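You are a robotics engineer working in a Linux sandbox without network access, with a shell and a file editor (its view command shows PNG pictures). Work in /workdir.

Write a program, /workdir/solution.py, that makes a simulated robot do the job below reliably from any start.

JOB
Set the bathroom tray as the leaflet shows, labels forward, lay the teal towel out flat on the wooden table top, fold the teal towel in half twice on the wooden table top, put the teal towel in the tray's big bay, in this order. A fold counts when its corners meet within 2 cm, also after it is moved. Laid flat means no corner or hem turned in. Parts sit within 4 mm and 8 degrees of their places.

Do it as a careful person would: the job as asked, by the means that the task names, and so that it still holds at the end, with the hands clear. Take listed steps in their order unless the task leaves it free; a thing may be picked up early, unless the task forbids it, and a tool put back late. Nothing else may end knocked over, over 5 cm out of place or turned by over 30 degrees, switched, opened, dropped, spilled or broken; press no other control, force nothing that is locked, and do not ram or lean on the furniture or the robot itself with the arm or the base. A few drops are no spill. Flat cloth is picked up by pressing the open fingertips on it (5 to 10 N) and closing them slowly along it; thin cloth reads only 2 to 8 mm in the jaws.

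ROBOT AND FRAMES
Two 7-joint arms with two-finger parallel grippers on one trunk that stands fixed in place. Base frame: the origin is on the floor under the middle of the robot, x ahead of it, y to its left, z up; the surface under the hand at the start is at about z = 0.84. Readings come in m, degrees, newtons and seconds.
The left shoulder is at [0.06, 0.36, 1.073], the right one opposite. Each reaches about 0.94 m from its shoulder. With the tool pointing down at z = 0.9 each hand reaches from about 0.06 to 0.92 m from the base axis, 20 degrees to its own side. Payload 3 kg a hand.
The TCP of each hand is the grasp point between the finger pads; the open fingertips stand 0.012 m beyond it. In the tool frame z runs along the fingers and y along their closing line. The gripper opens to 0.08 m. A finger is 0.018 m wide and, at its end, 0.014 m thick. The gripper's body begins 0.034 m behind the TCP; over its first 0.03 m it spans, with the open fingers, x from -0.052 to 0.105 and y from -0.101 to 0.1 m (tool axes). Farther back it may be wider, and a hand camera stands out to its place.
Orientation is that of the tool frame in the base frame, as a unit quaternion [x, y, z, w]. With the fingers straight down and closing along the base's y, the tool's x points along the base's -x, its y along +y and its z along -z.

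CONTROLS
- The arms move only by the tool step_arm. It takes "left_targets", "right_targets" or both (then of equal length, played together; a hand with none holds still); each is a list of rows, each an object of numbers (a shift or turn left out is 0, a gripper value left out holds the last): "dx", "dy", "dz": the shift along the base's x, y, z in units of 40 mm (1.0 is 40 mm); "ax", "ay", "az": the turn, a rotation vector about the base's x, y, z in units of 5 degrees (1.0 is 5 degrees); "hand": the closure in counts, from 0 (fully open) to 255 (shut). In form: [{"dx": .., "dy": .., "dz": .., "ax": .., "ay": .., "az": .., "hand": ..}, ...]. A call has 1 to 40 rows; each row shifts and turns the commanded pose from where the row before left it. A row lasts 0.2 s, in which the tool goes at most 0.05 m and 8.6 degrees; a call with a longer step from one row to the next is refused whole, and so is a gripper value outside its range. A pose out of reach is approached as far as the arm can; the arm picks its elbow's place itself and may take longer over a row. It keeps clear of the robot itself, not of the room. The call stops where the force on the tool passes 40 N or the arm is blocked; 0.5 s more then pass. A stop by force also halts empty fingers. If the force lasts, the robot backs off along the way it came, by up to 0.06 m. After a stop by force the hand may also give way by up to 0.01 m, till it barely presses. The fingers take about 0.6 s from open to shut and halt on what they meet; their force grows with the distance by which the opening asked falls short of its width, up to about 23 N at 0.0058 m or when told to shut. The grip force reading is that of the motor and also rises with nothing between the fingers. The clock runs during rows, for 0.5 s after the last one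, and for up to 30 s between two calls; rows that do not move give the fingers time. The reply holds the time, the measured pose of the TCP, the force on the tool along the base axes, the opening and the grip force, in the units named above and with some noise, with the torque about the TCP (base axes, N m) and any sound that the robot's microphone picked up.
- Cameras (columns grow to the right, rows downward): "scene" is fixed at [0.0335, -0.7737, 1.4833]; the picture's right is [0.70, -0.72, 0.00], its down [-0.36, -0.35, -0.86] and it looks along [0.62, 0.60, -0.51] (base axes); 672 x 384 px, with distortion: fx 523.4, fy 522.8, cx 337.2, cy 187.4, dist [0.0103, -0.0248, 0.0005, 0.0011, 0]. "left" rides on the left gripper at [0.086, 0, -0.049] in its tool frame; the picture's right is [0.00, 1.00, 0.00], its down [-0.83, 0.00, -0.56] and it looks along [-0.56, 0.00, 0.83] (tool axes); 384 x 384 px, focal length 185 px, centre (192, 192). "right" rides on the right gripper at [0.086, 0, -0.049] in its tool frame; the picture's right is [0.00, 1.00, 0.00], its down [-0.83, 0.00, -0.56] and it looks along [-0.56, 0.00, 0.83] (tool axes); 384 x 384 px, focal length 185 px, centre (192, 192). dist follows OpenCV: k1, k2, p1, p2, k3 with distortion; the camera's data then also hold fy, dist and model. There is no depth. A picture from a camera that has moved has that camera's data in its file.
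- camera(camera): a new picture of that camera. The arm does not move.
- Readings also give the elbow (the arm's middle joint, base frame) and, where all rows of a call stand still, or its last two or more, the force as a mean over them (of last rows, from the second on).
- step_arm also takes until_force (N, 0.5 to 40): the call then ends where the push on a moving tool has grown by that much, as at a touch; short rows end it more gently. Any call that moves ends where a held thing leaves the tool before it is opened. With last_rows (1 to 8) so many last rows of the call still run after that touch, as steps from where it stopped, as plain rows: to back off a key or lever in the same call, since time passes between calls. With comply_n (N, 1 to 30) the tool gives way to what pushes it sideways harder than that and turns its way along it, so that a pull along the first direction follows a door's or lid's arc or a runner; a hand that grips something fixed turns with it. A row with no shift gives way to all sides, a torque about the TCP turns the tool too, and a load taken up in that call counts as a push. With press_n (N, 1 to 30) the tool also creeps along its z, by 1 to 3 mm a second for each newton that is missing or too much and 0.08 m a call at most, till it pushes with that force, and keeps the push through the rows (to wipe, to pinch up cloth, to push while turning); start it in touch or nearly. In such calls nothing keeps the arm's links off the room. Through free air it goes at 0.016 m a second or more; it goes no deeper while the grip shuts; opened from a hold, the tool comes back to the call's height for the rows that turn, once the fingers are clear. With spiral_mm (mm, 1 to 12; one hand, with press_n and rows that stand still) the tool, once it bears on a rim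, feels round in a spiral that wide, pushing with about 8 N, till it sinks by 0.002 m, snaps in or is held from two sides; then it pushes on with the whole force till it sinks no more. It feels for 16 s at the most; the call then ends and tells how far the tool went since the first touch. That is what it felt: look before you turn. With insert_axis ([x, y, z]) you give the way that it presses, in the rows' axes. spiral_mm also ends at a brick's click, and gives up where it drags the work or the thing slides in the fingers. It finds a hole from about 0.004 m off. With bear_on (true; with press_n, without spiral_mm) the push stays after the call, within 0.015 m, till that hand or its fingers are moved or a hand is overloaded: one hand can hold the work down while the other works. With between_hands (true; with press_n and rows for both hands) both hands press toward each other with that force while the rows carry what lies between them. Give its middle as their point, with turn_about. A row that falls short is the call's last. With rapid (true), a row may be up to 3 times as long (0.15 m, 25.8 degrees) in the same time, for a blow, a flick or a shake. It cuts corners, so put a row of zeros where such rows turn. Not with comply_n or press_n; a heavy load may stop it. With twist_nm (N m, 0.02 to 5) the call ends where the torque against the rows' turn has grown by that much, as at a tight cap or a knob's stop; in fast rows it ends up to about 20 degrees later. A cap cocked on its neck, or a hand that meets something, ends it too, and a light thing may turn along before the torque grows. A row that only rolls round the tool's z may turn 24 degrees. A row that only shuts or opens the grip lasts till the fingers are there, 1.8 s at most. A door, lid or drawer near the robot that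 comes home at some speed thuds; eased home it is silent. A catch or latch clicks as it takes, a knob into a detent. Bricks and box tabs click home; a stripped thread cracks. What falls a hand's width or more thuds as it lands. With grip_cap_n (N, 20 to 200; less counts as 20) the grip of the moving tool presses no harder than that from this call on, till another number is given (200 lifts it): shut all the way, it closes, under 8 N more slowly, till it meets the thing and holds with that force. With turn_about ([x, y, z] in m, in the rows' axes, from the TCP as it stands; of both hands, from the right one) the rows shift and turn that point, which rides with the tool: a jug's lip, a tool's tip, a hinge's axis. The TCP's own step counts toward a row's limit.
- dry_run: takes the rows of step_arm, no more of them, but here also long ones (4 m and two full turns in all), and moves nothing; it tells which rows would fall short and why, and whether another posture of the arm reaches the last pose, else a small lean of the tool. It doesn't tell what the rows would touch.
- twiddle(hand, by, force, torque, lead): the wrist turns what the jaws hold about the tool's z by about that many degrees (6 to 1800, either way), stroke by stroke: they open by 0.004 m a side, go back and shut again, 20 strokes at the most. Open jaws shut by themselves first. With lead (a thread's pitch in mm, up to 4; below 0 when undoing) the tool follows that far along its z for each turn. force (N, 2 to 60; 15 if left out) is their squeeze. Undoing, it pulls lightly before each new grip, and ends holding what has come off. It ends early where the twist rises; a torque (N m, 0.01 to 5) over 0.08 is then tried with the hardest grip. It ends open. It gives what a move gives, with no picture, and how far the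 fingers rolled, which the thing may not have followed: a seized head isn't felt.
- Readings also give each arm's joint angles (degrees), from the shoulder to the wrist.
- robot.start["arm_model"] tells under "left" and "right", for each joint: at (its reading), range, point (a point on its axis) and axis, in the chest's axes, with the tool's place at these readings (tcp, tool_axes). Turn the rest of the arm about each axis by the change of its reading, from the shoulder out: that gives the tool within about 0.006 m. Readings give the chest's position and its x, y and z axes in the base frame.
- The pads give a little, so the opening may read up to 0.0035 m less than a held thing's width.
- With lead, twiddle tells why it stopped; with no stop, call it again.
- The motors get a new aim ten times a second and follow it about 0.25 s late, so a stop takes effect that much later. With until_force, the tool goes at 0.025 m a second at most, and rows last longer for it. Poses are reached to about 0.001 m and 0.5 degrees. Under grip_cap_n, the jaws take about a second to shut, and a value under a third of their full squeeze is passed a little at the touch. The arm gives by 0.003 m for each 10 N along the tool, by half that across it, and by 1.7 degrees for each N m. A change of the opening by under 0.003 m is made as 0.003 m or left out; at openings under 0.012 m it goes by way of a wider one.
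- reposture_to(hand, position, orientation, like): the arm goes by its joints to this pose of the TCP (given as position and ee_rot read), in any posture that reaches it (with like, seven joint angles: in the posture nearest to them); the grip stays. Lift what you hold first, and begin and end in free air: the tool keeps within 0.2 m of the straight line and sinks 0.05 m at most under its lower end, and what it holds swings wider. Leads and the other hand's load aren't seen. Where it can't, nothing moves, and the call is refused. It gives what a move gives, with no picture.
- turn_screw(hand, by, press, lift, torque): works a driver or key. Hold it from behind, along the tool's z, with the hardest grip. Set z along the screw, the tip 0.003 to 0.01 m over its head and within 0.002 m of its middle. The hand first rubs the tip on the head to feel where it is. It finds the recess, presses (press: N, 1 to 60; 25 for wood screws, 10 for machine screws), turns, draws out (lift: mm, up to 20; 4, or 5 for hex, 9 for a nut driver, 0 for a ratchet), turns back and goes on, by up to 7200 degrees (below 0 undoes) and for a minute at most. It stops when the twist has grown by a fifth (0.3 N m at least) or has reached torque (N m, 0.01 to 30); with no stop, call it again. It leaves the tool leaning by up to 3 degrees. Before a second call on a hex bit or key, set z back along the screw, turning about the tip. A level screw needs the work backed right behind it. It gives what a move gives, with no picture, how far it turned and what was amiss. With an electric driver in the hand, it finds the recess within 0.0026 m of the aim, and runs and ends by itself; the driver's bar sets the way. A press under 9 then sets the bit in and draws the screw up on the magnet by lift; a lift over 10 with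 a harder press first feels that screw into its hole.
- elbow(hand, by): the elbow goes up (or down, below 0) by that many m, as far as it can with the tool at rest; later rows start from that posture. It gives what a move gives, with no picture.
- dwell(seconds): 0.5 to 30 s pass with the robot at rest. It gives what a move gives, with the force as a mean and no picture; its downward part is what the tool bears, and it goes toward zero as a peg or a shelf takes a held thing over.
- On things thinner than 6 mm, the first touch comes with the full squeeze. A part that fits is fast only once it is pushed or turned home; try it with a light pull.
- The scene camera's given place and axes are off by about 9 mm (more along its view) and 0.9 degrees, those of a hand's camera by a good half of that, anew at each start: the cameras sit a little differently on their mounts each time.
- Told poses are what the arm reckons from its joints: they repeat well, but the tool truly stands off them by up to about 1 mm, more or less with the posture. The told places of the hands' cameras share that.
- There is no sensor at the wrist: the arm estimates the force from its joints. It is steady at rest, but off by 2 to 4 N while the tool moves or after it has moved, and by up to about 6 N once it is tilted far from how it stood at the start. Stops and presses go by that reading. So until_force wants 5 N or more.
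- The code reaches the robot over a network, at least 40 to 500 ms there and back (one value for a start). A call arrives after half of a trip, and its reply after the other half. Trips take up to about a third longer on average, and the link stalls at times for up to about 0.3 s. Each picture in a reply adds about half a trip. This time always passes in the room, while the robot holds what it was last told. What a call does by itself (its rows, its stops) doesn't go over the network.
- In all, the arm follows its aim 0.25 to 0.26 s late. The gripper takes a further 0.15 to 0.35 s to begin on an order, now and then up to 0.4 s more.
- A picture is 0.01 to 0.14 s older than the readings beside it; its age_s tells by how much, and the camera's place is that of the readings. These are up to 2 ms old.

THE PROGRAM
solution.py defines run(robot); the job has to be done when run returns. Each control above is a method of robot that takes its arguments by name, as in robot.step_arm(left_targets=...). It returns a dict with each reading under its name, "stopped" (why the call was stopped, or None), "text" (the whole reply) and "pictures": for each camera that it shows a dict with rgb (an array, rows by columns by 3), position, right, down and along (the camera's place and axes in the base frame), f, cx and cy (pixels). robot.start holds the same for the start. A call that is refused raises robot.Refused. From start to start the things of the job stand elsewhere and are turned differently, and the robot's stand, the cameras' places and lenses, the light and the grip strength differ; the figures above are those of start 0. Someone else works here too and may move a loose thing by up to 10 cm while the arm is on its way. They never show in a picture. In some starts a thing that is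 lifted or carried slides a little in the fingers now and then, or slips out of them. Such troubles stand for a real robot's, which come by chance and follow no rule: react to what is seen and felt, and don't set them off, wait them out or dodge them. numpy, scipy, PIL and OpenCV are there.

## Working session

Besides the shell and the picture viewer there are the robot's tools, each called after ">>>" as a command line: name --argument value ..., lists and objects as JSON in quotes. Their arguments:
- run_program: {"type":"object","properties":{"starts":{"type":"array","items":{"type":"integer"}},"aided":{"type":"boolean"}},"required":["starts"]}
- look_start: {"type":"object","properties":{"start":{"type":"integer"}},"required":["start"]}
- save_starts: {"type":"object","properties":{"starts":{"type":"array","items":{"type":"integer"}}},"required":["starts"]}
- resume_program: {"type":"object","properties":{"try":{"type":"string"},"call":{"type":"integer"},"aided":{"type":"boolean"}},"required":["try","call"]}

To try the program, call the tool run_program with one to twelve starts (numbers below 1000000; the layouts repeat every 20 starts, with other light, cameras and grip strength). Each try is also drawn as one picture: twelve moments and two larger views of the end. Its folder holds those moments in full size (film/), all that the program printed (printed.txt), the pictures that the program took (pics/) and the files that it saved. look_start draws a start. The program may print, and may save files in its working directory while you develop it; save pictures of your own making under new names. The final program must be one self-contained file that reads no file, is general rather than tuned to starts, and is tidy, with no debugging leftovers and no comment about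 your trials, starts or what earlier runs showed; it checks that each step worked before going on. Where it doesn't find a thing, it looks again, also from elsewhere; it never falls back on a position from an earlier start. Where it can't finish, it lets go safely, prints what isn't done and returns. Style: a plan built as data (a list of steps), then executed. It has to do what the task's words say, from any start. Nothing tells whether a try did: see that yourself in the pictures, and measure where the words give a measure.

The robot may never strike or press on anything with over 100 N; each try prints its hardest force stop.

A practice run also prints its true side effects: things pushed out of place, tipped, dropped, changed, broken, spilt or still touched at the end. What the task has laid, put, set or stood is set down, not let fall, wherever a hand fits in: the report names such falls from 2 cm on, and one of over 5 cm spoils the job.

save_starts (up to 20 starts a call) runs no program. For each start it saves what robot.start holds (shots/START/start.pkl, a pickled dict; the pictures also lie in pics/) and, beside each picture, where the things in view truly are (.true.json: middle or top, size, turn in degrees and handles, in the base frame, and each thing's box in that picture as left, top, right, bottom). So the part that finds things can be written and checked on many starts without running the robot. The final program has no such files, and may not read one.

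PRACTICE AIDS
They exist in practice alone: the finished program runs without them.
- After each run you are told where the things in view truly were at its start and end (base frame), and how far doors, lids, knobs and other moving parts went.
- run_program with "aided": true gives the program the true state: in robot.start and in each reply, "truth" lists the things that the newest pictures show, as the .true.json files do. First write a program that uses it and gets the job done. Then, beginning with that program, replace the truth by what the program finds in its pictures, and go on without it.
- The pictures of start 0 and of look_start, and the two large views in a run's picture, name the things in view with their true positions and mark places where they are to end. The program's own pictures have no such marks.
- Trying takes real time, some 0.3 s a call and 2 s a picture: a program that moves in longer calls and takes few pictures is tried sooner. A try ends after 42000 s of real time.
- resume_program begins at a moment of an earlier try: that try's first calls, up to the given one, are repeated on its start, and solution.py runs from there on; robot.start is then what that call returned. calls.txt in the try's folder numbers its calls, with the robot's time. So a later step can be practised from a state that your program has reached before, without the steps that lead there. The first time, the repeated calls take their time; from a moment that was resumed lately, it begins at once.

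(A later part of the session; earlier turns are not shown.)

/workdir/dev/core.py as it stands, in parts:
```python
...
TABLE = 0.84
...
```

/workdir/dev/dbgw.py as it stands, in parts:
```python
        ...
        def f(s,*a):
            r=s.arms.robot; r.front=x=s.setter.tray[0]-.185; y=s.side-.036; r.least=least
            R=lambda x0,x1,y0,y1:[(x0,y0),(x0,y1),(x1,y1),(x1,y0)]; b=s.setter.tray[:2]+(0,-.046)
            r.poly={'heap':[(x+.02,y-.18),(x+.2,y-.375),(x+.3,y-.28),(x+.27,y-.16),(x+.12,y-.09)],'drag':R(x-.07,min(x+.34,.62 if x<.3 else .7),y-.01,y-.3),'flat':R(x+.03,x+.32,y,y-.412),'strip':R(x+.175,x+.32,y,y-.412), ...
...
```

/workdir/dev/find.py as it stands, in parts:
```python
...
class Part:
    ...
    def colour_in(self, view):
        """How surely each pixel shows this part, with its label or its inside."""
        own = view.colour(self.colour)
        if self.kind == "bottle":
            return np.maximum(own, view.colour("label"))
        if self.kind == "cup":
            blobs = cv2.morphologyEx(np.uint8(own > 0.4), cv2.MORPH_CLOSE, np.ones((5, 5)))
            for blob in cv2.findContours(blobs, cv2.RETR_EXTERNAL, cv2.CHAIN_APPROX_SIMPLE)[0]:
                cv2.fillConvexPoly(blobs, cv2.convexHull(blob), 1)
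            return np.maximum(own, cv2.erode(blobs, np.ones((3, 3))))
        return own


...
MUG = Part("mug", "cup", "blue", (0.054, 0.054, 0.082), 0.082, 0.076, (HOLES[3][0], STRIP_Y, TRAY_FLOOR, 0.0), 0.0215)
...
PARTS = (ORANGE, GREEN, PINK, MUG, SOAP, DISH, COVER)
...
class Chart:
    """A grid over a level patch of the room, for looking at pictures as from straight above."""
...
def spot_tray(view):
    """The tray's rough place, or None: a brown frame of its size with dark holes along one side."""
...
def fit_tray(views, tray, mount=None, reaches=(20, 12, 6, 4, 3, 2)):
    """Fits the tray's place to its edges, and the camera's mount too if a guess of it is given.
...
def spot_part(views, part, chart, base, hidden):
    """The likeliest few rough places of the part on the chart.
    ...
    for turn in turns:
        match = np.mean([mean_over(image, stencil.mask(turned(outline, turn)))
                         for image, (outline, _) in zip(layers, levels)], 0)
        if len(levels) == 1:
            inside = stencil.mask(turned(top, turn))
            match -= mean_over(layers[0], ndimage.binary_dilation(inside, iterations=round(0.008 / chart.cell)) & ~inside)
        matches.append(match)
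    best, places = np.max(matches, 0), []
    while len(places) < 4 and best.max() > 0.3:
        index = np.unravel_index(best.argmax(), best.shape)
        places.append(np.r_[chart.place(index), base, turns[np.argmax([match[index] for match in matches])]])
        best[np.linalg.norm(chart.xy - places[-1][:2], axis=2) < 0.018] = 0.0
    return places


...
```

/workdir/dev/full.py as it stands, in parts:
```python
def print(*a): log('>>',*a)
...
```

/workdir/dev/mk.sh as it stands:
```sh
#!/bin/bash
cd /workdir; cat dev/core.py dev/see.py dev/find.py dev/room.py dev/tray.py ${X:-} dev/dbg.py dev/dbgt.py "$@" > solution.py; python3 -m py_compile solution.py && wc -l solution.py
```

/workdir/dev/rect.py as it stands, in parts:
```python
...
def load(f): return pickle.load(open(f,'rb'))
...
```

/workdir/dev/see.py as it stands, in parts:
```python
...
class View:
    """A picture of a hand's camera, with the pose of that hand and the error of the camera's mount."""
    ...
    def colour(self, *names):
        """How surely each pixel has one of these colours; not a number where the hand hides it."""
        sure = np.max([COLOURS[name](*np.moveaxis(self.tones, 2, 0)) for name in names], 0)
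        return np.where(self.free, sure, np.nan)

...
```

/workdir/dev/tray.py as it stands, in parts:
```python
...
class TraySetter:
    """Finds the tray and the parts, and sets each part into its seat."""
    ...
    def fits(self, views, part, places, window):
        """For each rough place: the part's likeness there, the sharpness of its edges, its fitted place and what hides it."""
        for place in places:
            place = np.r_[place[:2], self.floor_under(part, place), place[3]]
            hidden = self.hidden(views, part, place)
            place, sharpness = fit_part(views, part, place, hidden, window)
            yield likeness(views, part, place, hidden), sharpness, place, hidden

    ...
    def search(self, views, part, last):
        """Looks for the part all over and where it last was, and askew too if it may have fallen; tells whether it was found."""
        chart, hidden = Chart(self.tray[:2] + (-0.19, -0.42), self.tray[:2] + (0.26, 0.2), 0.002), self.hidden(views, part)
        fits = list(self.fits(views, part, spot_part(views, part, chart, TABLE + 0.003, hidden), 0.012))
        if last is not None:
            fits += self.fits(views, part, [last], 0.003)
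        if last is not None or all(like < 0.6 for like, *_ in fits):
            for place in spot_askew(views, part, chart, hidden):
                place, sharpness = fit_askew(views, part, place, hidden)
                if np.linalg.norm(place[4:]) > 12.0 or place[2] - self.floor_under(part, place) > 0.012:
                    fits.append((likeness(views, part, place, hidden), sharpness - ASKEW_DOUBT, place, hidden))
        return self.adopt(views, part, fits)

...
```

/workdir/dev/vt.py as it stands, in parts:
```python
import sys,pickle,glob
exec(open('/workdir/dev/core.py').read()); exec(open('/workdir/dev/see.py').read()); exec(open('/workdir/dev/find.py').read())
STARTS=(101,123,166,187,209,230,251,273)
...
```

```bash
cd /workdir; cat runs/054_start812/log.txt | cut -c1-220 | head -50; cat dev/show.py; cat dev/dbg.py dev/dbgt.py dev/dbgw.py
```

```text
tray left [0.5057, 0.0101, 0.84, -0.0489] [-0.0037, 0.005, 0.0071, 0.0035, -0.0045, 0.0035]
 p4 loc orange bottle (0 0 0) -4
 p4 loc green bottle (1 1 0) 9
 p4 loc pink bottle (1 0 0) 1
 p4 loc mug NOT FOUND
   RAISE ['<module>:74', 'run:2183', 'run:2061', 'execute:2043', 'survey:1118']
>> setback: find the tray and its parts: the mug was not found
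   at [532, -46, 1100, -185, 0, 0] [340, -500, 1180, 10, 0, 0] 0.08 0.08
tray left [0.5057, 0.0101, 0.84, -0.0489] [-0.0037, 0.005, 0.0071, 0.0035, -0.0045, 0.0035]
 p9 loc orange bottle (0 1 0) -4
 p9 loc green bottle (1 1 0) 10
 p9 loc pink bottle (1 0 0) 1
 p9 loc mug NOT FOUND
   RAISE ['<module>:74', 'run:2183', 'run:2061', 'execute:2043', 'survey:1118']
>> setback: find the tray and its parts: the mug was not found
   at [538, -48, 1100, -185, 0, 0] [340, -500, 1180, 10, 0, 0] 0.08 0.08
tray left [0.5057, 0.0101, 0.84, -0.0489] [-0.0037, 0.005, 0.0071, 0.0035, -0.0045, 0.0035]
 p14 loc orange bottle (1 0 0) -5
 p14 loc green bottle (1 1 0) 9
 p14 loc pink bottle (1 0 0) 2
 p14 loc mug NOT FOUND
   RAISE ['<module>:74', 'run:2183', 'run:2061', 'execute:2043', 'survey:1118']
>> setback: find the tray and its parts: the mug was not found
   at [538, -48, 1101, -185, 0, 0] [340, -500, 1180, 10, 0, 0] 0.08 0.08
tray left [0.5057, 0.0101, 0.84, -0.0489] [-0.0037, 0.005, 0.0071, 0.0035, -0.0045, 0.0035]
 p19 loc orange bottle (0 0 0) -5
 p19 loc green bottle (1 1 0) 8
 p19 loc pink bottle (1 0 0) 1
 p19 loc mug NOT FOUND
   RAISE ['<module>:74', 'run:2183', 'run:2061', 'execute:2043', 'survey:1118']
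>> setback: find the tray and its parts: the mug was not found
   at [538, -49, 1100, -185, 0, 0] [340, -500, 1180, 10, 0, 0] 0.08 0.08
  straighten left [20.1, -55.7, -30.9, 141.1, -25.3, 90.2, -8.6] [-25.8, -45.6, -0.4, 142.9, -0.6, 82.3, -35.8]
>> not done: find the tray and its parts, set the orange bottle, set the green bottle, set the pink bottle, set the soap dish, set the soap, set the mug, set the mug cover, check the tray, lay the towel flat, fold the to
END real 424
import sys,pickle,cv2,numpy as np
# show.py out scale cols files...
out=sys.argv[1]; sc=float(sys.argv[2]); cols=int(sys.argv[3]); ims=[]
for f in sys.argv[4:]:
    im=pickle.load(open(f,'rb'))['rgb'][:,:,::-1] if f.endswith('.pkl') else cv2.imread(f)
    im=cv2.resize(im,None,fx=sc,fy=sc,interpolation=cv2.INTER_CUBIC if sc>1 else cv2.INTER_AREA)
    cv2.putText(im,f.split('/')[-1][:-4],(3,14),0,0.5,(0,0,255),1); ims.append(im)
H=max(i.shape[0] for i in ims); W=max(i.shape[1] for i in ims)
ims=[np.pad(i,((0,H-i.shape[0]),(0,W-i.shape[1]),(0,0))) for i in ims]
while len(ims)%cols: ims.append(0*ims[0])
cv2.imwrite(out,np.vstack([np.hstack(ims[i:i+cols]) for i in range(0,len(ims),cols)]))

# ---- debugging only
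import time, os, pickle, traceback
_log=open('log.txt','a'); _t0=time.time(); START=int(os.getcwd().split('start')[-1].split('_')[0])
def log(*a):
    _log.write(' '.join(str(np.round(x,4).tolist()) if isinstance(x,np.ndarray) else ('%.4g'%x if isinstance(x,float) else str(x)) for x in a)+'\n'); _log.flush()
STD=('position','ee_rot','ft_force','moment','width','gripper_force','joint angles','elbow','joints allow','chest','time','mean force','stops so far')
_call=Arms.call; TR={}; NP=[0]
def _dcall(s,control,**k):
    r=_call(s,control,**k)
    for t in r.get('truth') or []: TR[t['name']]=t
    if control!='camera':
        n=[l[:210] for l in r['text'].split('\n') if l and not any(x in l.split(':')[0] for x in STD)]
        n=[l for l in n if 'changed by as much as was asked' not in l]
        if n: log('   NOTE',n,'w',r['left_width'],r['right_width'])
        for h in HANDS:
            q=r[h+'_joint angles']
            if h+'_targets' in k and (q[6]>116 or q[6]<-206): log('   JOINTS',h,q)
    return r
Arms.call=_dcall
def mm(c): return '('+' '.join('%d'%round(1000*x) for x in c)+')'
def towel(a,tag):
    t=TR['teal towel']
    log(tag,'t%.0f/%.0f'%(a.now['time'],time.time()-_t0),'w',a.width('left'),a.width('right'),' '.join(mm(c) for c in t['own_corners']),t['lies_open'],t['top_z'])
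    return np.array(t['own_corners'])
def snap(a,tag,cam='scene'):
    p=a.call('camera',camera=cam)['pictures'][cam]; NP[0]+=1
    cv2.imwrite('s%02d_%s.png'%(NP[0],tag),p['rgb'][:,:,::-1]); return p
def guarded(f):
    def run(robot):
        for t in robot.start.get('truth') or []: TR[t['name']]=t
        a=Arms(robot)
        try: f(a)
        except Setback as e: log('SETBACK',e,[f.name+':%d'%f.lineno for f in traceback.extract_tb(e.__traceback__)][2:],a.pose('left'),a.pose('right')); snap(a,'fail')
        except Exception:
            log(traceback.format_exc())
            if 'm_start' in os.getcwd(): raise
    return run
NM=dict(zip(PARTS,['shampoo refill','shower gel refill','body lotion refill','tooth mug','lemon soap','china soap dish','mug cover']))
_look=Eyes.look
def _dlook(s,hand):
    a=s.arms; p=a.call('camera',camera=hand)['pictures'][hand]; NP[0]+=1
    pickle.dump(dict(p,hand=hand,tcp=np.array(a.now[hand+'_position']),axes=a.axes(hand),width=a.width(hand),truth=dict(TR),mount=s.mounts.get(hand,np.zeros(6)),caller=traceback.extract_stack()[-2].name),open('p%03d.pkl'%NP[0],'wb'))
    return View(p,a.now[hand+'_position'],a.axes(hand),a.width(hand),s.mounts.get(hand,np.zeros(6)))
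Eyes.look=_dlook
def tplace(part):
    t=TR.get(NM[part])
    if t is None: return np.full(4,np.nan)
    return np.r_[t['centre'][:2],t['centre'][2]-part.height/2,t['yaw']-90*(part.kind=='bottle')]
def terr(part,p):
    if is_askew(p):
        t=TR.get(NM[part],{}); return 'ASKEW %.0f to %.0f true %s err %s'%(np.linalg.norm(p[4:]),heading(-p[4:]),t.get('tilt'),mm(placed(np.array([[0,0,part.height/2]]),p)[0]-t.get('centre',0)))
    e=p-tplace(part)
    if np.isnan(e[0]): return ''
    return mm(e[:3])+(' %.0f'%wrap(e[3],360 if part.kind=='bottle' else 180) if part.kind in('bottle','bar') else '')+(' TILT%s'%TR[NM[part]]['tilt'] if TR[NM[part]].get('tilt') else '')
def wrapm(cls,name,after=None,before=None):
    f=getattr(cls,name)
    def g(s,*a,**k):
        if before: before(s,*a,**k)
        r=f(s,*a,**k)
        if after: after(s,r,*a,**k)
        return r
    setattr(cls,name,g)
wrapm(TraySetter,'adopt',lambda s,r,views,part,*a: log(' p%d loc'%NP[0],part.name,terr(part,s.places[part]) if r else 'NOT FOUND'))
wrapm(TraySetter,'view_tray',lambda s,r,h: log('tray',h,s.tray,s.eyes.mounts[h]))
wrapm(TraySetter,'approach',lambda s,t,w: log('t%.0f'%s.arms.now['time'],'TRANSFER',t.hand,t.part.name,'cost %.1f'%t.cost,'yaw %.0f->%.0f lean %.0f'%(t.take.pose[3],t.put.pose[3],np.linalg.norm(t.take.pose[4:]))+(' then %.0f'%np.linalg.norm(t.put.pose[4:]) if is_askew(s.places[t.part]) else ''),'to',mm(local(t.goal[:3],s.tray)[0])))
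wrapm(TraySetter,'take',lambda s,r,t: log('  took w',s.arms.width(t.hand),np.round((s.arms.pose(t.hand)-t.take.pose)*[1e3,1e3,1e3,1,1,1],1)))
0 and wrapm(TraySetter,'follow_tray',lambda s,r,v: log('  follow',np.round((s.tray-s._t)*[1e3,1e3,1e3,1],1)),lambda s,v: setattr(s,'_t',s.tray))
wrapm(TraySetter,'lower',lambda s,r,hand,put,st: log('  landed',np.round((put-s._put)[:2]*1e3,1),np.round(r*1e3,1)))
wrapm(TraySetter,'carry',lambda s,r,t: setattr(s,'_put',r))
wrapm(Arms,'straighten',lambda s,r,h,p: s._j!=s.now[h+'_joint angles'] and log('  straighten',h,s._j,s.now[h+'_joint angles']),lambda s,h,p: setattr(s,'_j',s.now[h+'_joint angles']))
def tw(s,tag):
    t=TR.get('teal towel'); a=s.arms
    log(' p%d'%NP[0],tag,'t%.0f'%a.now['time'],*([' '.join(mm(c) for c in t['own_corners']),t['lies_open']] if t else []))
def _after_look(s,r,*a,**k):
    a_=s.cloth().area; c=s.cloth(FLAT if a_>.075 else STRIP if a_>.048 else PACKET); Q=np.array([q.xy for q in c.quad()]); tw(s,'look')
    log('    quad',' '.join(mm(q) for q in Q),'sides',mm(np.linalg.norm(Q-np.roll(Q,-1,0),axis=1)),'bow %.0f area %.0f'%(1e3*max(abs(depth_inside(Q,xy)) for xy in c.outline),1e4*c.area),c.is_whole,'front %.3f side %.3f'%(s.front,s.side))
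wrapm(TowelFolder,'look',_after_look)
wrapm(Cloth,'tip_offset',lambda s,r,xy: log('  p%d tip'%NP[0],mm(r),'true'+mm(min(xy+r-np.array(TR['teal towel']['own_corners'])[:,:2],key=np.linalg.norm)) if 'teal towel' in TR else ''))
wrapm(Cloth,'hem_offset',lambda s,r,xy,i: log('  p%d hem'%NP[0],mm(xy),'shift %.0f'%(1e3*r)))
wrapm(TowelFolder,'check_held',None,lambda s,hs,*a: log('  held',*[s.arms.width(h) for h in hs],traceback.extract_stack()[-3].name,'t%.0f'%s.arms.now['time']))
for _n in ('drag_open','take_corner','hang_and_lay','tow','trail','fold_once','fold_twice','stow','let_go'): wrapm(TowelFolder,_n,None,lambda s,*a,_n=_n: log(_n.upper()))
wrapm(Arms,'touch',lambda s,r,p,f,**k: f==7 and log('  stretch',r,np.linalg.norm(s.pose('left')[:2]-s.pose('right')[:2])))
MOCK='m_start' in os.getcwd()
if MOCK:
    def _poly(kind,least=0.0045):
        def f(s,*a):
            r=s.arms.robot; r.front=x=s.setter.tray[0]-.185; y=s.side-.036; r.least=least
            R=lambda x0,x1,y0,y1:[(x0,y0),(x0,y1),(x1,y1),(x1,y0)]; b=s.setter.tray[:2]+(0,-.046)
            r.poly={'heap':[(x+.02,y-.18),(x+.2,y-.375),(x+.3,y-.28),(x+.27,y-.16),(x+.12,y-.09)],'drag':R(x-.07,min(x+.34,.62 if x<.3 else .7),y-.01,y-.3),'flat':R(x+.03,x+.32,y,y-.412),'strip':R(x+.175,x+.32,y,y-.412),'packet':R(x+.175,x+.32,y-.202,y-.412),'bay':R(b[0]-.105,b[0]+.105,b[1]+.072,b[1]-.072)}[kind]
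        return f
    wrapm(TowelFolder,'lay_flat',None,_poly('heap')); wrapm(TowelFolder,'drag_open',None,_poly('drag')); wrapm(TowelFolder,'hang_and_lay',None,_poly('flat'))
    wrapm(TowelFolder,'pinch',None,lambda s,*a: (k:={'fold_once':('strip',.005),'fold_twice':('packet',.009),'stow':('bay',.014)}.get(next((f.name for f in traceback.extract_stack() if f.name in ('fold_once','fold_twice','stow')),''))) and _poly(*k)(s))
wrapm(TowelFolder,'pinch',None,lambda s,P,*a: log('  pinch',*[np.round(p.pose*[1e3,1e3,1e3,1,1,1]).astype(int) for p in P.values()]))
wrapm(TowelFolder,'take',None,lambda s,g: log('TAKE','top' if g.pinches['left'].doubt else 'short' if g.short else 'long',*[mm(t.pose[:2]) for t in g.pinches.values()]))
```

```bash
cd /workdir; python3 - <<'E'
import pickle,numpy as np
from PIL import Image
ims=[pickle.load(open(f'runs/054_start812/p00{i}.pkl','rb'))['rgb'] for i in (1,2,3,4)]
ims2=[pickle.load(open(f'runs/054_start818/p00{i}.pkl','rb'))['rgb'] for i in (1,2,3,4)]
Image.fromarray(np.vstack([np.hstack(ims),np.hstack(ims2)])).save('v/a.png')
E
```

```text
(no output)
```

View /workdir/v/a.png

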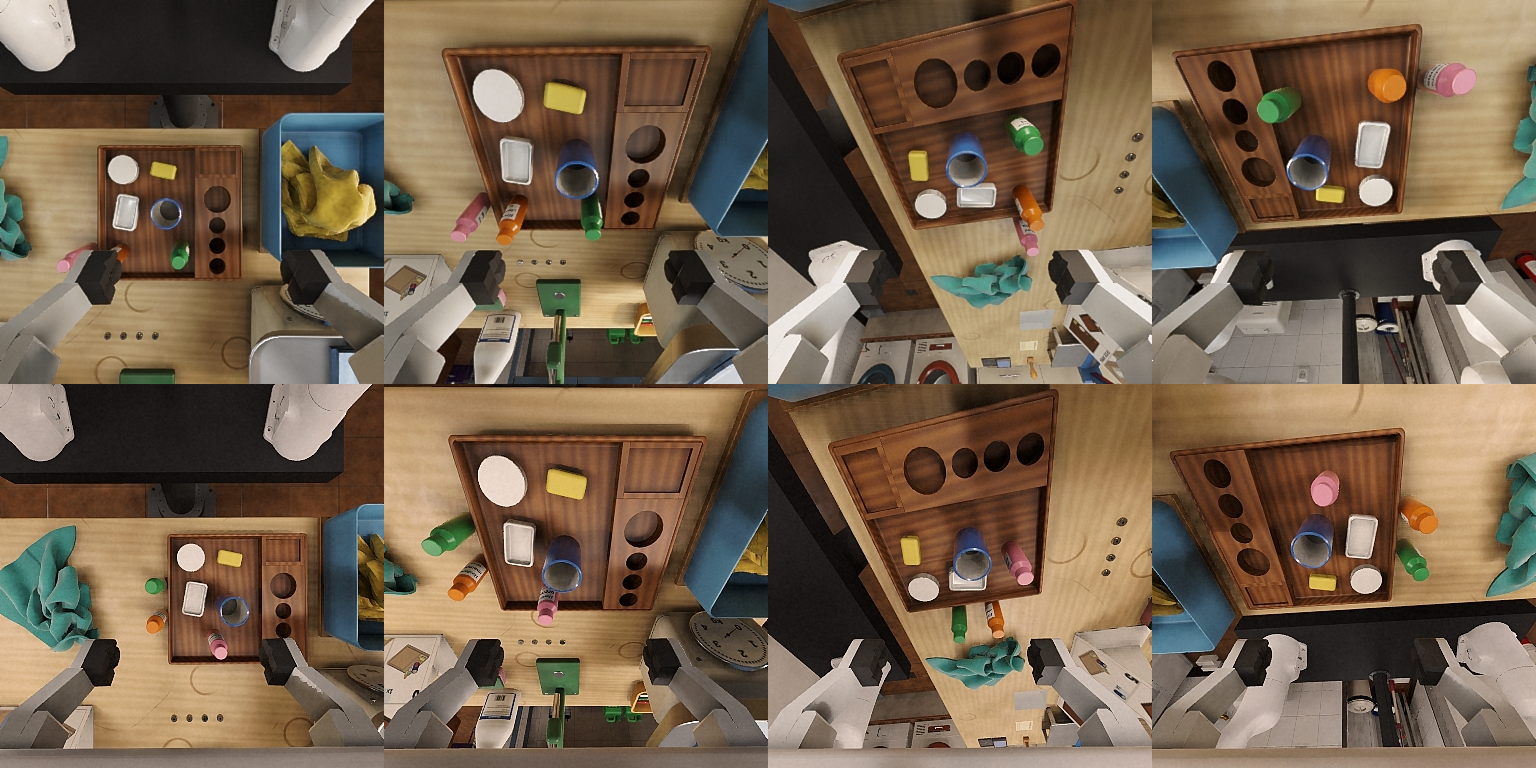

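```bash
cd /workdir; cat > dev/t_mug.py <<'E'
import sys,pickle,glob
src=''.join(open(f'dev/{n}.py').read() for n in ('core','see','find','room','tray'))
exec(src)
NM=dict(zip(PARTS,['shampoo refill','shower gel refill','body lotion refill','tooth mug','lemon soap','china soap dish','mug cover']))
def load(d,ns):
    P=[pickle.load(open(f'{d}/p{n:03d}.pkl','rb')) for n in ns]
    V=[View(p,p['tcp'],p['axes'],p['width'],p['mount']) for p in P]
    return P,V
if __name__=='__main__':
  for d in sys.argv[1:]:
    P,V=load(d,(1,2,3,4))
    s=TraySetter(None,None)
    tray=spot_tray(V[0]); s.tray,mount,met=fit_tray(V,tray,np.zeros(6)); s.first_tray=s.tray
    for part in PARTS[:3]: s.search(V,part,None)
    part=MUG
    chart, hidden = Chart(s.tray[:2] + (-0.19, -0.42), s.tray[:2] + (0.26, 0.2), 0.002), s.hidden(V, part)
    sp=spot_part(V, part, chart, TABLE + 0.003, hidden)
    t=P[-1]['truth'][NM[part]]['centre']
    print(d,met,t)
    for like,sh,pl,h in s.fits(V,part,sp,0.012): print('  ',round(like,2),round(sh,2),np.round(pl,4))
    ims=[np.nan_to_num(v.colour('blue')) for v in V]; ims2=[np.nan_to_num(part.colour_in(v)) for v in V]
    cv2.imwrite('v/m_%s.png'%d[-3:],np.vstack([np.hstack(ims),np.hstack(ims2)])*255)
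E
python3 dev/t_mug.py runs/054_start812 runs/054_start818 runs/054_start802; python3 dev/show.py v/a.png 0.7 1 v/m_812.png v/m_818.png
```

```text
runs/054_start812 0.98145285935085 [0.5, 0.01, 0.887]
   0.5 0.6 [0.4943 0.199  0.84   0.    ]
   0.53 0.6 [0.461  0.2019 0.84   0.    ]
   0.51 0.6 [0.5112 0.1996 0.84   0.    ]
   0.52 0.57 [0.5352 0.2005 0.84   0.    ]
runs/054_start818 0.9947275922671354 [0.52, 0.139, 0.887]
   0.64 0.6 [0.5154 0.3706 0.84   0.    ]
   0.5 0.61 [0.5382 0.3489 0.84   0.    ]
   0.64 0.63 [0.4756 0.3686 0.84   0.    ]
   0.45 0.62 [0.4612 0.3491 0.84   0.    ]
runs/054_start802 0.9477124183006536 [0.466, 0.023, 0.887]
   0.84 1.15 [0.4674 0.0231 0.846  0.    ]
   0.48 0.57 [0.484  0.1994 0.84   0.    ]
   0.46 0.58 [0.4628 0.1987 0.84   0.    ]
   0.44 0.62 [0.5001 0.1984 0.84   0.    ][ WARN:0@4.609] global loadsave.cpp:1063 imwrite_ Unsupported depth image for selected encoder is fallbacked to CV_8U.
```

View /workdir/v/a.png

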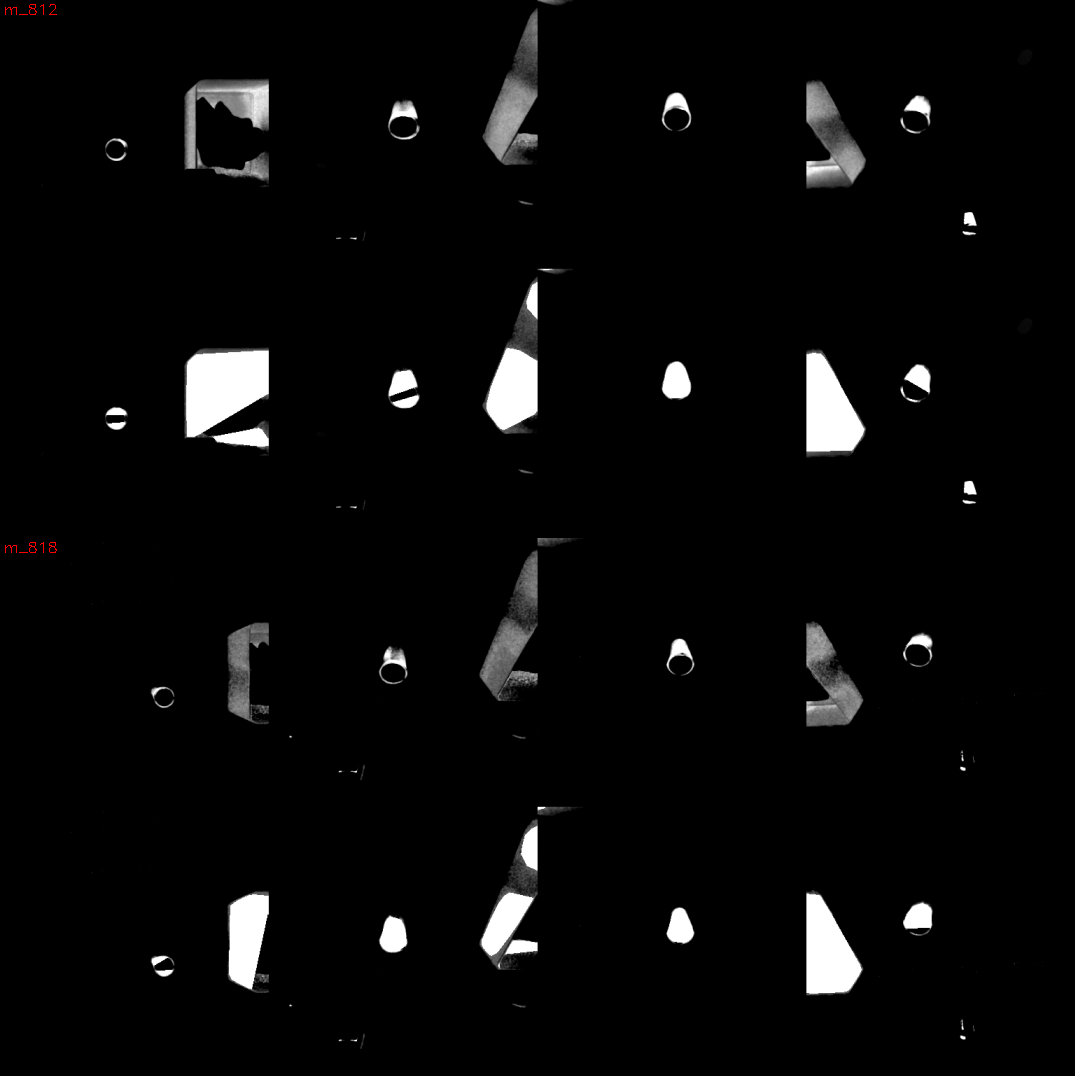

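```bash
cd /workdir; python3 - <<'E'
import re
p='dev/tray.py'; s=open(p).read()
s=s.replace("self.tray[:2] + (0.26, 0.2), 0.002)","self.tray[:2] + (0.26, 0.135), 0.002)")
open(p,'w').write(s)
p='dev/find.py'; s=open(p).read()
s=s.replace("""    while len(places) < 4 and best.max() > 0.3:""","""    while len(places) < 5 and best.max() > 0.3:""")
s=s.replace("""        best[np.linalg.norm(chart.xy - places[-1][:2], axis=2) < 0.018] = 0.0""","""        best[np.linalg.norm(chart.xy - places[-1][:2], axis=2) < 0.6 * part.size[1]] = 0.0""")
s=s.replace("cv2.morphologyEx(np.uint8(own > 0.4), cv2.MORPH_CLOSE, np.ones((5, 5)))","cv2.morphologyEx(np.uint8(own > 0.3), cv2.MORPH_CLOSE, np.ones((9, 9)))")
open(p,'w').write(s)
E
cat > dev/t_survey.py <<'E'
import sys,os
sys.argv,args=sys.argv[:1],sys.argv[1:]
os.environ['OMP_NUM_THREADS']='1'
exec(open('dev/t_mug.py').read().split("if __name__")[0])
from multiprocessing import Pool
def one(d):
  try:
    P,V=load(d,(1,2,3,4))
  except Exception as e: return None
  if any(p['hand']!='left' or p.get('caller')!='view_tray' for p in P): return None
  s=TraySetter(None,None)
  tray=spot_tray(V[0]); s.tray,mount,met=fit_tray(V,tray,np.zeros(6)); s.first_tray=s.tray
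  out=[d[5:],'%.2f'%met]
  for part in PARTS:
    rec=[]
    ad=s.adopt
    def adopt(views,part,fits,turn=None):
        fits=list(fits); rec.extend(sorted(((f[0],f[1]) for f in fits),key=lambda f:-f[0]-f[1])); return ad(views,part,fits,turn)
    s.adopt=adopt
    ok=s.search(V,part,None); del s.adopt
    t=None
    for p in P: t=p['truth'].get(NM[part],t)
    e=np.linalg.norm(s.places[part][:2]-t['centre'][:2])*1e3 if ok and t else -1
    out.append('%s:%.0f(%.2f %.2f|%.2f)'%(part.name[:2],e,*(rec[0] if rec else (0,0)),sum(rec[1]) if len(rec)>1 else 0))
  return ' '.join(out)
with Pool(4) as pool:
  for r in pool.map(one,args):
    if r: print(r)
E
nproc; time python3 dev/t_survey.py runs/054_* runs/048_* runs/037_* runs/023_* runs/024_*
```

```text
2
054_start801 1.00 or:1(0.70 1.22|0.56) gr:1(0.82 1.26|0.56) pi:1(0.92 1.20|2.13) mu:1(0.92 1.26|1.06) so:0(0.84 1.61|2.04) so:1(0.89 1.84|1.70) mu:1(0.92 2.03|0.83)
054_start802 0.95 or:1(0.52 1.05|0.54) gr:1(0.81 1.11|0.54) pi:1(0.88 1.22|1.84) mu:1(0.92 1.15|1.46) so:1(0.86 1.47|2.03) so:1(0.92 1.54|1.62) mu:1(0.96 1.74|0.53)
054_start804 0.98 or:1(0.72 1.10|0.55) gr:1(0.79 1.32|0.63) pi:1(0.92 1.37|2.27) mu:2(0.93 1.36|1.32) so:2(0.79 1.08|1.83) so:1(0.89 1.92|1.76) mu:2(0.95 2.01|0.69)
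054_start806 0.99 or:1(0.84 1.12|1.57) gr:1(0.81 1.18|0.75) pi:2(0.89 0.84|1.04) mu:1(0.87 1.11|1.18) so:1(0.84 0.96|1.11) so:1(0.90 1.54|1.59) mu:1(0.95 1.81|0.67)
054_start809 1.00 or:1(0.76 1.26|1.50) gr:1(0.81 1.40|0.63) pi:1(0.84 0.93|0.55) mu:1(0.82 1.37|1.35) so:2(0.80 1.09|1.70) so:1(0.85 1.87|1.73) mu:1(0.91 2.13|0.67)
054_start811 0.99 or:1(0.74 1.11|0.56) gr:1(0.76 1.36|0.58) pi:1(0.89 1.37|0.70) mu:1(0.78 1.34|1.24) so:2(0.82 1.61|2.39) so:2(0.84 1.86|1.71) mu:2(0.80 1.59|0.00)
054_start812 0.98 or:1(0.81 1.05|1.50) gr:1(0.81 1.26|0.64) pi:1(0.89 0.82|1.71) mu:1(0.79 1.38|1.22) so:1(0.88 1.67|2.17) so:1(0.88 1.75|1.65) mu:0(0.93 1.94|0.71)
054_start813 1.00 or:2(0.77 1.31|0.53) gr:1(0.84 1.48|0.67) pi:2(0.92 1.40|1.84) mu:1(0.94 1.45|1.39) so:2(0.85 1.71|2.16) so:2(0.89 1.94|1.80) mu:2(0.82 1.63|0.78)
054_start815 0.98 or:1(0.66 1.24|0.54) gr:1(0.80 1.27|0.62) pi:2(0.88 1.40|1.75) mu:1(0.88 1.27|1.28) so:1(0.83 1.64|2.07) so:1(0.88 1.85|1.72) mu:1(0.92 2.02|0.67)
054_start817 0.99 or:1(0.69 1.27|0.51) gr:1(0.77 1.36|0.51) pi:1(0.90 1.34|0.60) mu:1(0.77 1.36|1.19) so:1(0.75 1.13|1.76) so:1(0.84 1.97|1.78) mu:1(0.92 2.08|0.00)
054_start818 0.99 or:1(0.66 1.41|0.52) gr:1(0.75 1.27|0.55) pi:1(0.88 1.36|1.72) mu:1(0.86 1.29|1.30) so:1(0.80 1.72|2.18) so:1(0.78 2.13|1.81) mu:1(0.85 2.26|0.56)
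054_start819 0.99 or:1(0.64 1.12|0.49) gr:0(0.82 1.16|0.63) pi:1(0.92 1.28|1.62) mu:1(0.75 1.32|1.28) so:1(0.87 1.52|2.06) so:1(0.92 1.60|1.61) mu:1(0.97 1.76|0.64)
048_start700 0.98 or:1(0.61 1.26|0.50) gr:1(0.80 1.40|0.56) pi:1(0.91 1.38|1.65) mu:1(0.81 1.43|1.37) so:1(0.82 1.67|2.14) so:1(0.87 1.80|1.74) mu:1(0.96 1.99|0.00)
048_start703 1.00 or:3(0.74 1.17|0.53) gr:2(0.77 1.26|0.57) pi:2(0.90 1.29|0.53) mu:2(0.79 1.29|1.29) so:2(0.81 1.59|2.06) so:2(0.85 1.73|1.69) mu:2(0.91 1.92|0.00)
048_start705 0.95 or:2(0.75 1.14|0.51) gr:3(0.82 1.18|0.86) pi:2(0.53 1.22|0.69) mu:2(0.93 1.17|1.27) so:2(0.88 1.44|1.99) so:2(0.94 1.40|1.53) mu:2(0.97 1.62|0.63)
048_start707 0.97 or:1(0.77 1.02|0.56) gr:1(0.84 1.14|1.78) pi:1(0.87 0.99|0.70) mu:1(0.85 1.35|1.30) so:1(0.83 1.62|2.14) so:1(0.90 1.56|1.66) mu:1(0.96 1.88|0.57)
048_start708 0.95 or:2(0.72 1.10|0.50) gr:1(0.82 1.18|0.50) pi:2(0.90 1.22|1.84) mu:0(0.90 1.11|1.27) so:1(0.89 1.42|2.02) so:1(0.94 1.53|1.60) mu:2(0.96 1.71|0.49)
048_start710 0.99 or:2(0.67 1.16|0.48) gr:2(0.83 1.17|0.55) pi:2(0.93 1.19|2.11) mu:2(0.92 1.23|1.33) so:2(0.78 1.02|1.77) so:2(0.90 1.73|1.70) mu:2(0.94 1.96|0.68)
048_start714 0.98 or:1(0.74 1.34|0.50) gr:1(0.86 1.32|0.50) pi:2(0.89 1.27|0.68) mu:1(0.88 1.26|0.91) so:1(0.86 1.69|2.28) so:1(0.88 1.77|1.77) mu:1(0.83 1.51|0.55)
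048_start716 0.99 or:1(0.71 1.33|0.60) gr:1(0.80 1.31|1.70) pi:1(0.89 1.42|1.71) mu:1(0.90 1.35|0.96) so:1(0.83 1.73|2.12) so:1(0.89 1.97|1.77) mu:1(0.92 2.23|0.73)
037_start621 0.98 or:1(0.68 1.23|1.44) gr:2(0.82 1.22|2.04) pi:1(0.93 1.20|2.12) mu:1(0.89 1.29|1.14) so:1(0.87 1.63|2.13) so:1(0.90 1.79|1.68) mu:2(0.93 2.00|0.66)
037_start627 0.98 or:1(0.83 1.06|1.47) gr:1(0.86 1.24|1.89) pi:1(0.91 1.05|1.93) mu:1(0.85 1.50|1.32) so:1(0.84 1.73|2.21) so:1(0.88 1.75|1.75) mu:0(0.93 1.97|0.64)
037_start628 1.00 or:1(0.71 1.31|0.56) gr:1(0.84 1.37|0.72) pi:1(0.93 1.52|1.94) mu:0(0.91 1.34|1.22) so:1(0.84 1.73|2.10) so:0(0.89 2.00|1.81) mu:0(0.93 2.21|0.75)
037_start636 0.99 or:2(0.56 1.16|0.56) gr:0(0.72 1.21|0.56) pi:1(0.86 1.24|0.55) mu:0(0.84 1.18|1.19) so:1(0.82 1.54|1.99) so:1(0.88 1.78|1.67) mu:1(0.90 2.00|0.00)
023_start300 1.00 or:2(0.74 1.19|0.49) gr:3(0.86 1.33|0.63) pi:2(0.90 1.32|1.86) mu:2(0.95 1.31|0.89) so:2(0.90 1.60|2.14) so:2(0.93 1.77|1.72) mu:2(0.98 1.97|0.74)
023_start313 0.99 or:1(0.73 1.17|0.50) gr:1(0.74 1.38|0.50) pi:1(0.81 1.27|0.64) mu:2(0.60 1.38|0.76) so:2(0.74 1.59|2.05) so:1(0.80 1.61|1.64) mu:1(0.82 1.44|0.00)
023_start401 0.98 or:2(0.72 1.20|0.53) gr:2(0.81 1.19|0.53) pi:2(0.93 1.08|1.97) mu:2(0.93 1.18|1.10) so:1(0.89 1.50|2.04) so:2(0.93 1.63|1.61) mu:2(0.96 1.87|0.81)
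023_start406 0.97 or:1(0.84 1.15|1.68) gr:1(0.77 1.25|0.61) pi:2(0.89 0.84|1.32) mu:1(0.84 1.27|1.39) so:2(0.82 1.01|1.13) so:1(0.90 1.56|1.61) mu:1(0.95 1.82|0.51)
023_start408 0.99 or:1(0.77 1.20|0.54) gr:1(0.86 1.24|0.54) pi:1(0.92 1.32|2.24) mu:1(0.93 1.28|1.26) so:1(0.88 1.57|2.08) so:1(0.92 1.72|1.69) mu:1(0.96 1.86|0.88)
023_start414 0.98 or:2(0.63 1.11|0.48) gr:2(0.80 1.11|0.48) pi:1(0.88 1.10|0.48) mu:2(0.82 1.11|1.31) so:2(0.89 1.44|2.10) so:2(0.88 1.54|1.60) mu:2(0.81 1.42|0.00)
023_start416 0.98 or:1(0.58 1.22|0.71) gr:2(0.78 1.25|1.73) pi:1(0.83 1.32|0.58) mu:2(0.81 1.43|1.26) so:2(0.83 1.83|2.31) so:2(0.65 1.92|1.47) mu:2(0.60 2.01|0.00)
023_start418 1.00 or:2(0.77 1.29|0.49) gr:2(0.84 1.10|0.59) pi:2(0.93 1.33|1.57) mu:2(0.83 1.33|1.23) so:1(0.86 1.68|2.17) so:2(0.89 1.94|1.77) mu:1(0.95 2.04|0.59)
024_start28 1.00 or:1(0.67 1.29|0.54) gr:1(0.79 1.33|0.54) pi:1(0.89 1.40|1.90) mu:1(0.86 1.28|1.17) so:1(0.84 1.63|2.11) so:1(0.87 1.88|1.73) mu:1(0.91 2.10|0.00)
024_start48 0.98 or:2(0.64 1.20|0.52) gr:2(0.76 1.24|0.52) pi:2(0.85 1.31|0.71) mu:2(0.56 1.29|0.87) so:2(0.79 1.55|1.99) so:2(0.78 1.70|1.60) mu:2(0.90 1.80|0.00)
024_start68 0.96 or:1(0.63 1.05|0.52) gr:1(0.78 1.09|0.52) pi:1(0.87 1.14|1.77) mu:1(0.87 1.06|1.20) so:1(0.86 1.40|2.02) so:1(0.91 1.45|1.57) mu:0(0.94 1.64|0.44)
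024_start8 0.96 or:1(0.63 1.09|0.51) gr:2(0.80 1.13|0.51) pi:1(0.91 1.22|0.72) mu:1(0.75 1.17|0.98) so:1(0.84 1.44|2.03) so:1(0.88 1.51|1.58) mu:0(0.96 1.64|0.58)
real	2m55.669s
user	5m36.265s
sys	0m6.132s
```

```bash
cd /workdir; sed -i 's/((f\[0\],f\[1\]) for f in fits),key=lambda f:-f\[0\]-f\[1\]))/((f[0],f[1],f[2]) for f in fits),key=lambda f:-f[0]-f[1]))/; s/\*(rec\[0\] if rec else (0,0)),sum(rec\[1\]) if len(rec)>1 else 0/*(rec[0][:2] if rec else (0,0)),max([r[0]+r[1] for r in rec if r[0]>.4 and np.linalg.norm(r[2][:2]-rec[0][2][:2])>.006],default=0)/' dev/t_survey.py; python3 dev/t_survey.py runs/054_start80[1249] runs/054_start811 runs/048_start710; python3 dev/st.py 54; cat dev/st.py
```

```text
054_start801 1.00 or:1(0.70 1.22|0.00) gr:1(0.82 1.26|0.00) pi:1(0.92 1.20|0.00) mu:1(0.92 1.26|0.00) so:0(0.84 1.61|0.00) so:1(0.89 1.84|1.70) mu:1(0.92 2.03|0.00)
054_start802 0.95 or:1(0.52 1.05|0.00) gr:1(0.81 1.11|0.00) pi:1(0.88 1.22|0.00) mu:1(0.92 1.15|1.46) so:1(0.86 1.47|0.00) so:1(0.92 1.54|1.62) mu:1(0.96 1.74|0.00)
054_start804 0.98 or:1(0.72 1.10|0.00) gr:1(0.79 1.32|0.00) pi:1(0.92 1.37|0.00) mu:2(0.93 1.36|1.32) so:2(0.79 1.08|0.00) so:1(0.89 1.92|1.76) mu:2(0.95 2.01|0.00)
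054_start809 1.00 or:1(0.76 1.26|0.00) gr:1(0.81 1.40|0.00) pi:1(0.84 0.93|0.00) mu:1(0.82 1.37|1.35) so:2(0.80 1.09|0.00) so:1(0.85 1.87|1.73) mu:1(0.91 2.13|0.00)
054_start811 0.99 or:1(0.74 1.11|0.00) gr:1(0.76 1.36|0.00) pi:1(0.89 1.37|0.00) mu:1(0.78 1.34|1.24) so:2(0.82 1.61|0.00) so:2(0.84 1.86|1.71) mu:2(0.80 1.59|0.00)
048_start710 0.99 or:2(0.67 1.16|0.00) gr:2(0.83 1.17|0.00) pi:2(0.93 1.19|0.00) mu:2(0.92 1.23|1.33) so:2(0.78 1.02|0.00) so:2(0.90 1.73|1.70) mu:2(0.94 1.96|0.00)
54:801 FOLD 0.0087 0.0068 -4 |  17   6 | u   5   6  -2 v   2   6   2 z 18 max  8
54:801 STOW 0.0129 0.011 -10 |  | u 156 168 154 v 140 141 142 z 12 max 219
54:802 FOLD 0.0083 0.007 -1 |   8   4 | u   3   5  -9 v   8   5   4 z 17 max 14
54:802 STOW 0.0162 0.014 -6 |  | u  11  17   2 v   1  -3  -3 z 17 max 17
54:804 FOLD 0.008 0.0066 -0 |  11   0 | u   2   3 -10 v   4   1   3 z 19 max 13
54:804 STOW 0.0151 0.0133 -5 |  | u   4  11  -1 v   2  -5  -4 z 20 max 12
54:806 FOLD 0.0102 0.0099 3 |  -3  -8 | u   6 -62 -62 v   4   1   8 z 33 max 68
54:806 STOW 0.0158 0.0125 -4 |  | u  14  25   8 v  -7 -10   2 z 30 max 26
54:809 FOLD 0.0084 0.0072 -1 |   9   5 | u   2   7  -6 v   8   1  -1 z 18 max 13
54:809 STOW 0.0157 0.0142 -4 |  | u   6  14   1 v  -1  -7  -8 z 17 max 15
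54:811 FOLD 0.0084 0.007 -4 |  15   2 | u   6   9   0 v   0  -4  -3 z 21 max  9
54:811 STOW 0.0182 0.0136 -5 |  | u  14  14   5 v  -3  -6  -6 z 17 max 15
54:813 FOLD 0.0096 0.008 -1 |   0  -1 | u   4  10 -14 v   8  10  13 z 18 max 24
54:813 STOW 0.016 0.0144 2 |  | u   6  10  -8 v   6  14  12 z 16 max 18
54:815 FOLD 0.0089 0.0067 -3 |   7  -1 | u   9  14  -5 v   4   1  10 z 16 max 21
54:815 STOW 0.0144 0.0118 -3 |  | u  16  23   6 v   2  -2   5 z 17 max 23
54:817 FOLD 0.0084 0.007 -4 |  11   2 | u   2   8  -4 v   4   0   1 z 19 max 12
54:817 STOW 0.0134 0.0125 -9 |  | u  13  18  -2 v  -5  -7   0 z 16 max 21
54:818 FOLD 0.0129 0.0083 -3 |   9   1 | u   9  14  -1 v   5  -3   7 z 23 max 18
54:818 STOW 0.0158 0.0135 -2 |  | u  16  20   3 v   2  -4   5 z 17 max 20
54:819 FOLD 0.0069 0.0062 -2 |  10   8 | u   3   9  -3 v   6   7   1 z 17 max 13
54:819 STOW 0.0136 0.0122 -6 |  | u   9  16   2 v   3   4   0 z 18 max 16
import re,glob,sys,numpy as np
for f in sorted(sum([glob.glob('/workdir/runs/0%s*/log.txt'%a) for a in sys.argv[1:]],[])):
    globals().pop('O',0); st=None; last=None; ws=[]; hem=""
    for l in open(f):
        if l.strip().isupper() and l[0]!=' ' and len(l.split())==1: st=l.strip(); ws=[]; hem=''
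        elif l.startswith('  held'): ws.append(l.split()[1])
        elif ' hem ' in l: hem=l.split()[-1]
        elif ' look t' in l:
            C=[[int(x) for x in m.split()] for m in re.findall(r'\(([-\d ]+)\)',l)]
            if len(C)!=4: continue
            C=np.array([c+[843]*(3-len(c)) for c in C],float)
            if st=='SMOOTH': ws=['','']
            if st in('FOLD_TWICE','STOW','SMOOTH') and last is not None and ws:
                if st=='FOLD_TWICE':
                    L=np.argsort(-last[:,1]); a,b=sorted(L[:2],key=lambda k:last[k,2]); c,d=sorted(L[2:],key=lambda k:last[k,2]); O=[c,d,b,a]; pre='%3d %3d'%tuple((last[b]-last[a])[[1,0]]*[-1,1])
                elif st=='STOW' and 'O' not in dir(): O=list(np.argsort(last[:,2]))
                def rel(C):
                    u=np.array([0,-1.]) if st=='FOLD_TWICE' else np.array([1.,0]); v=np.array([-u[1],u[0]]); D=C[O]-C[O[0]]
                    return 'u %3d %3d %3d v %3d %3d %3d z %2d'%(*(D[1:,:2]@u),*(D[1:,:2]@v),D[:,2].max())+' max %2d'%max(np.linalg.norm((p-q)[:2]) for p in C for q in C)
                print(f.split('/')[-2][1:].replace('_start',':'),st[:4],ws[0],ws[-1],hem,'|',pre if st=='FOLD_TWICE' else '','|',rel(C))
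            last=C; st=None
```

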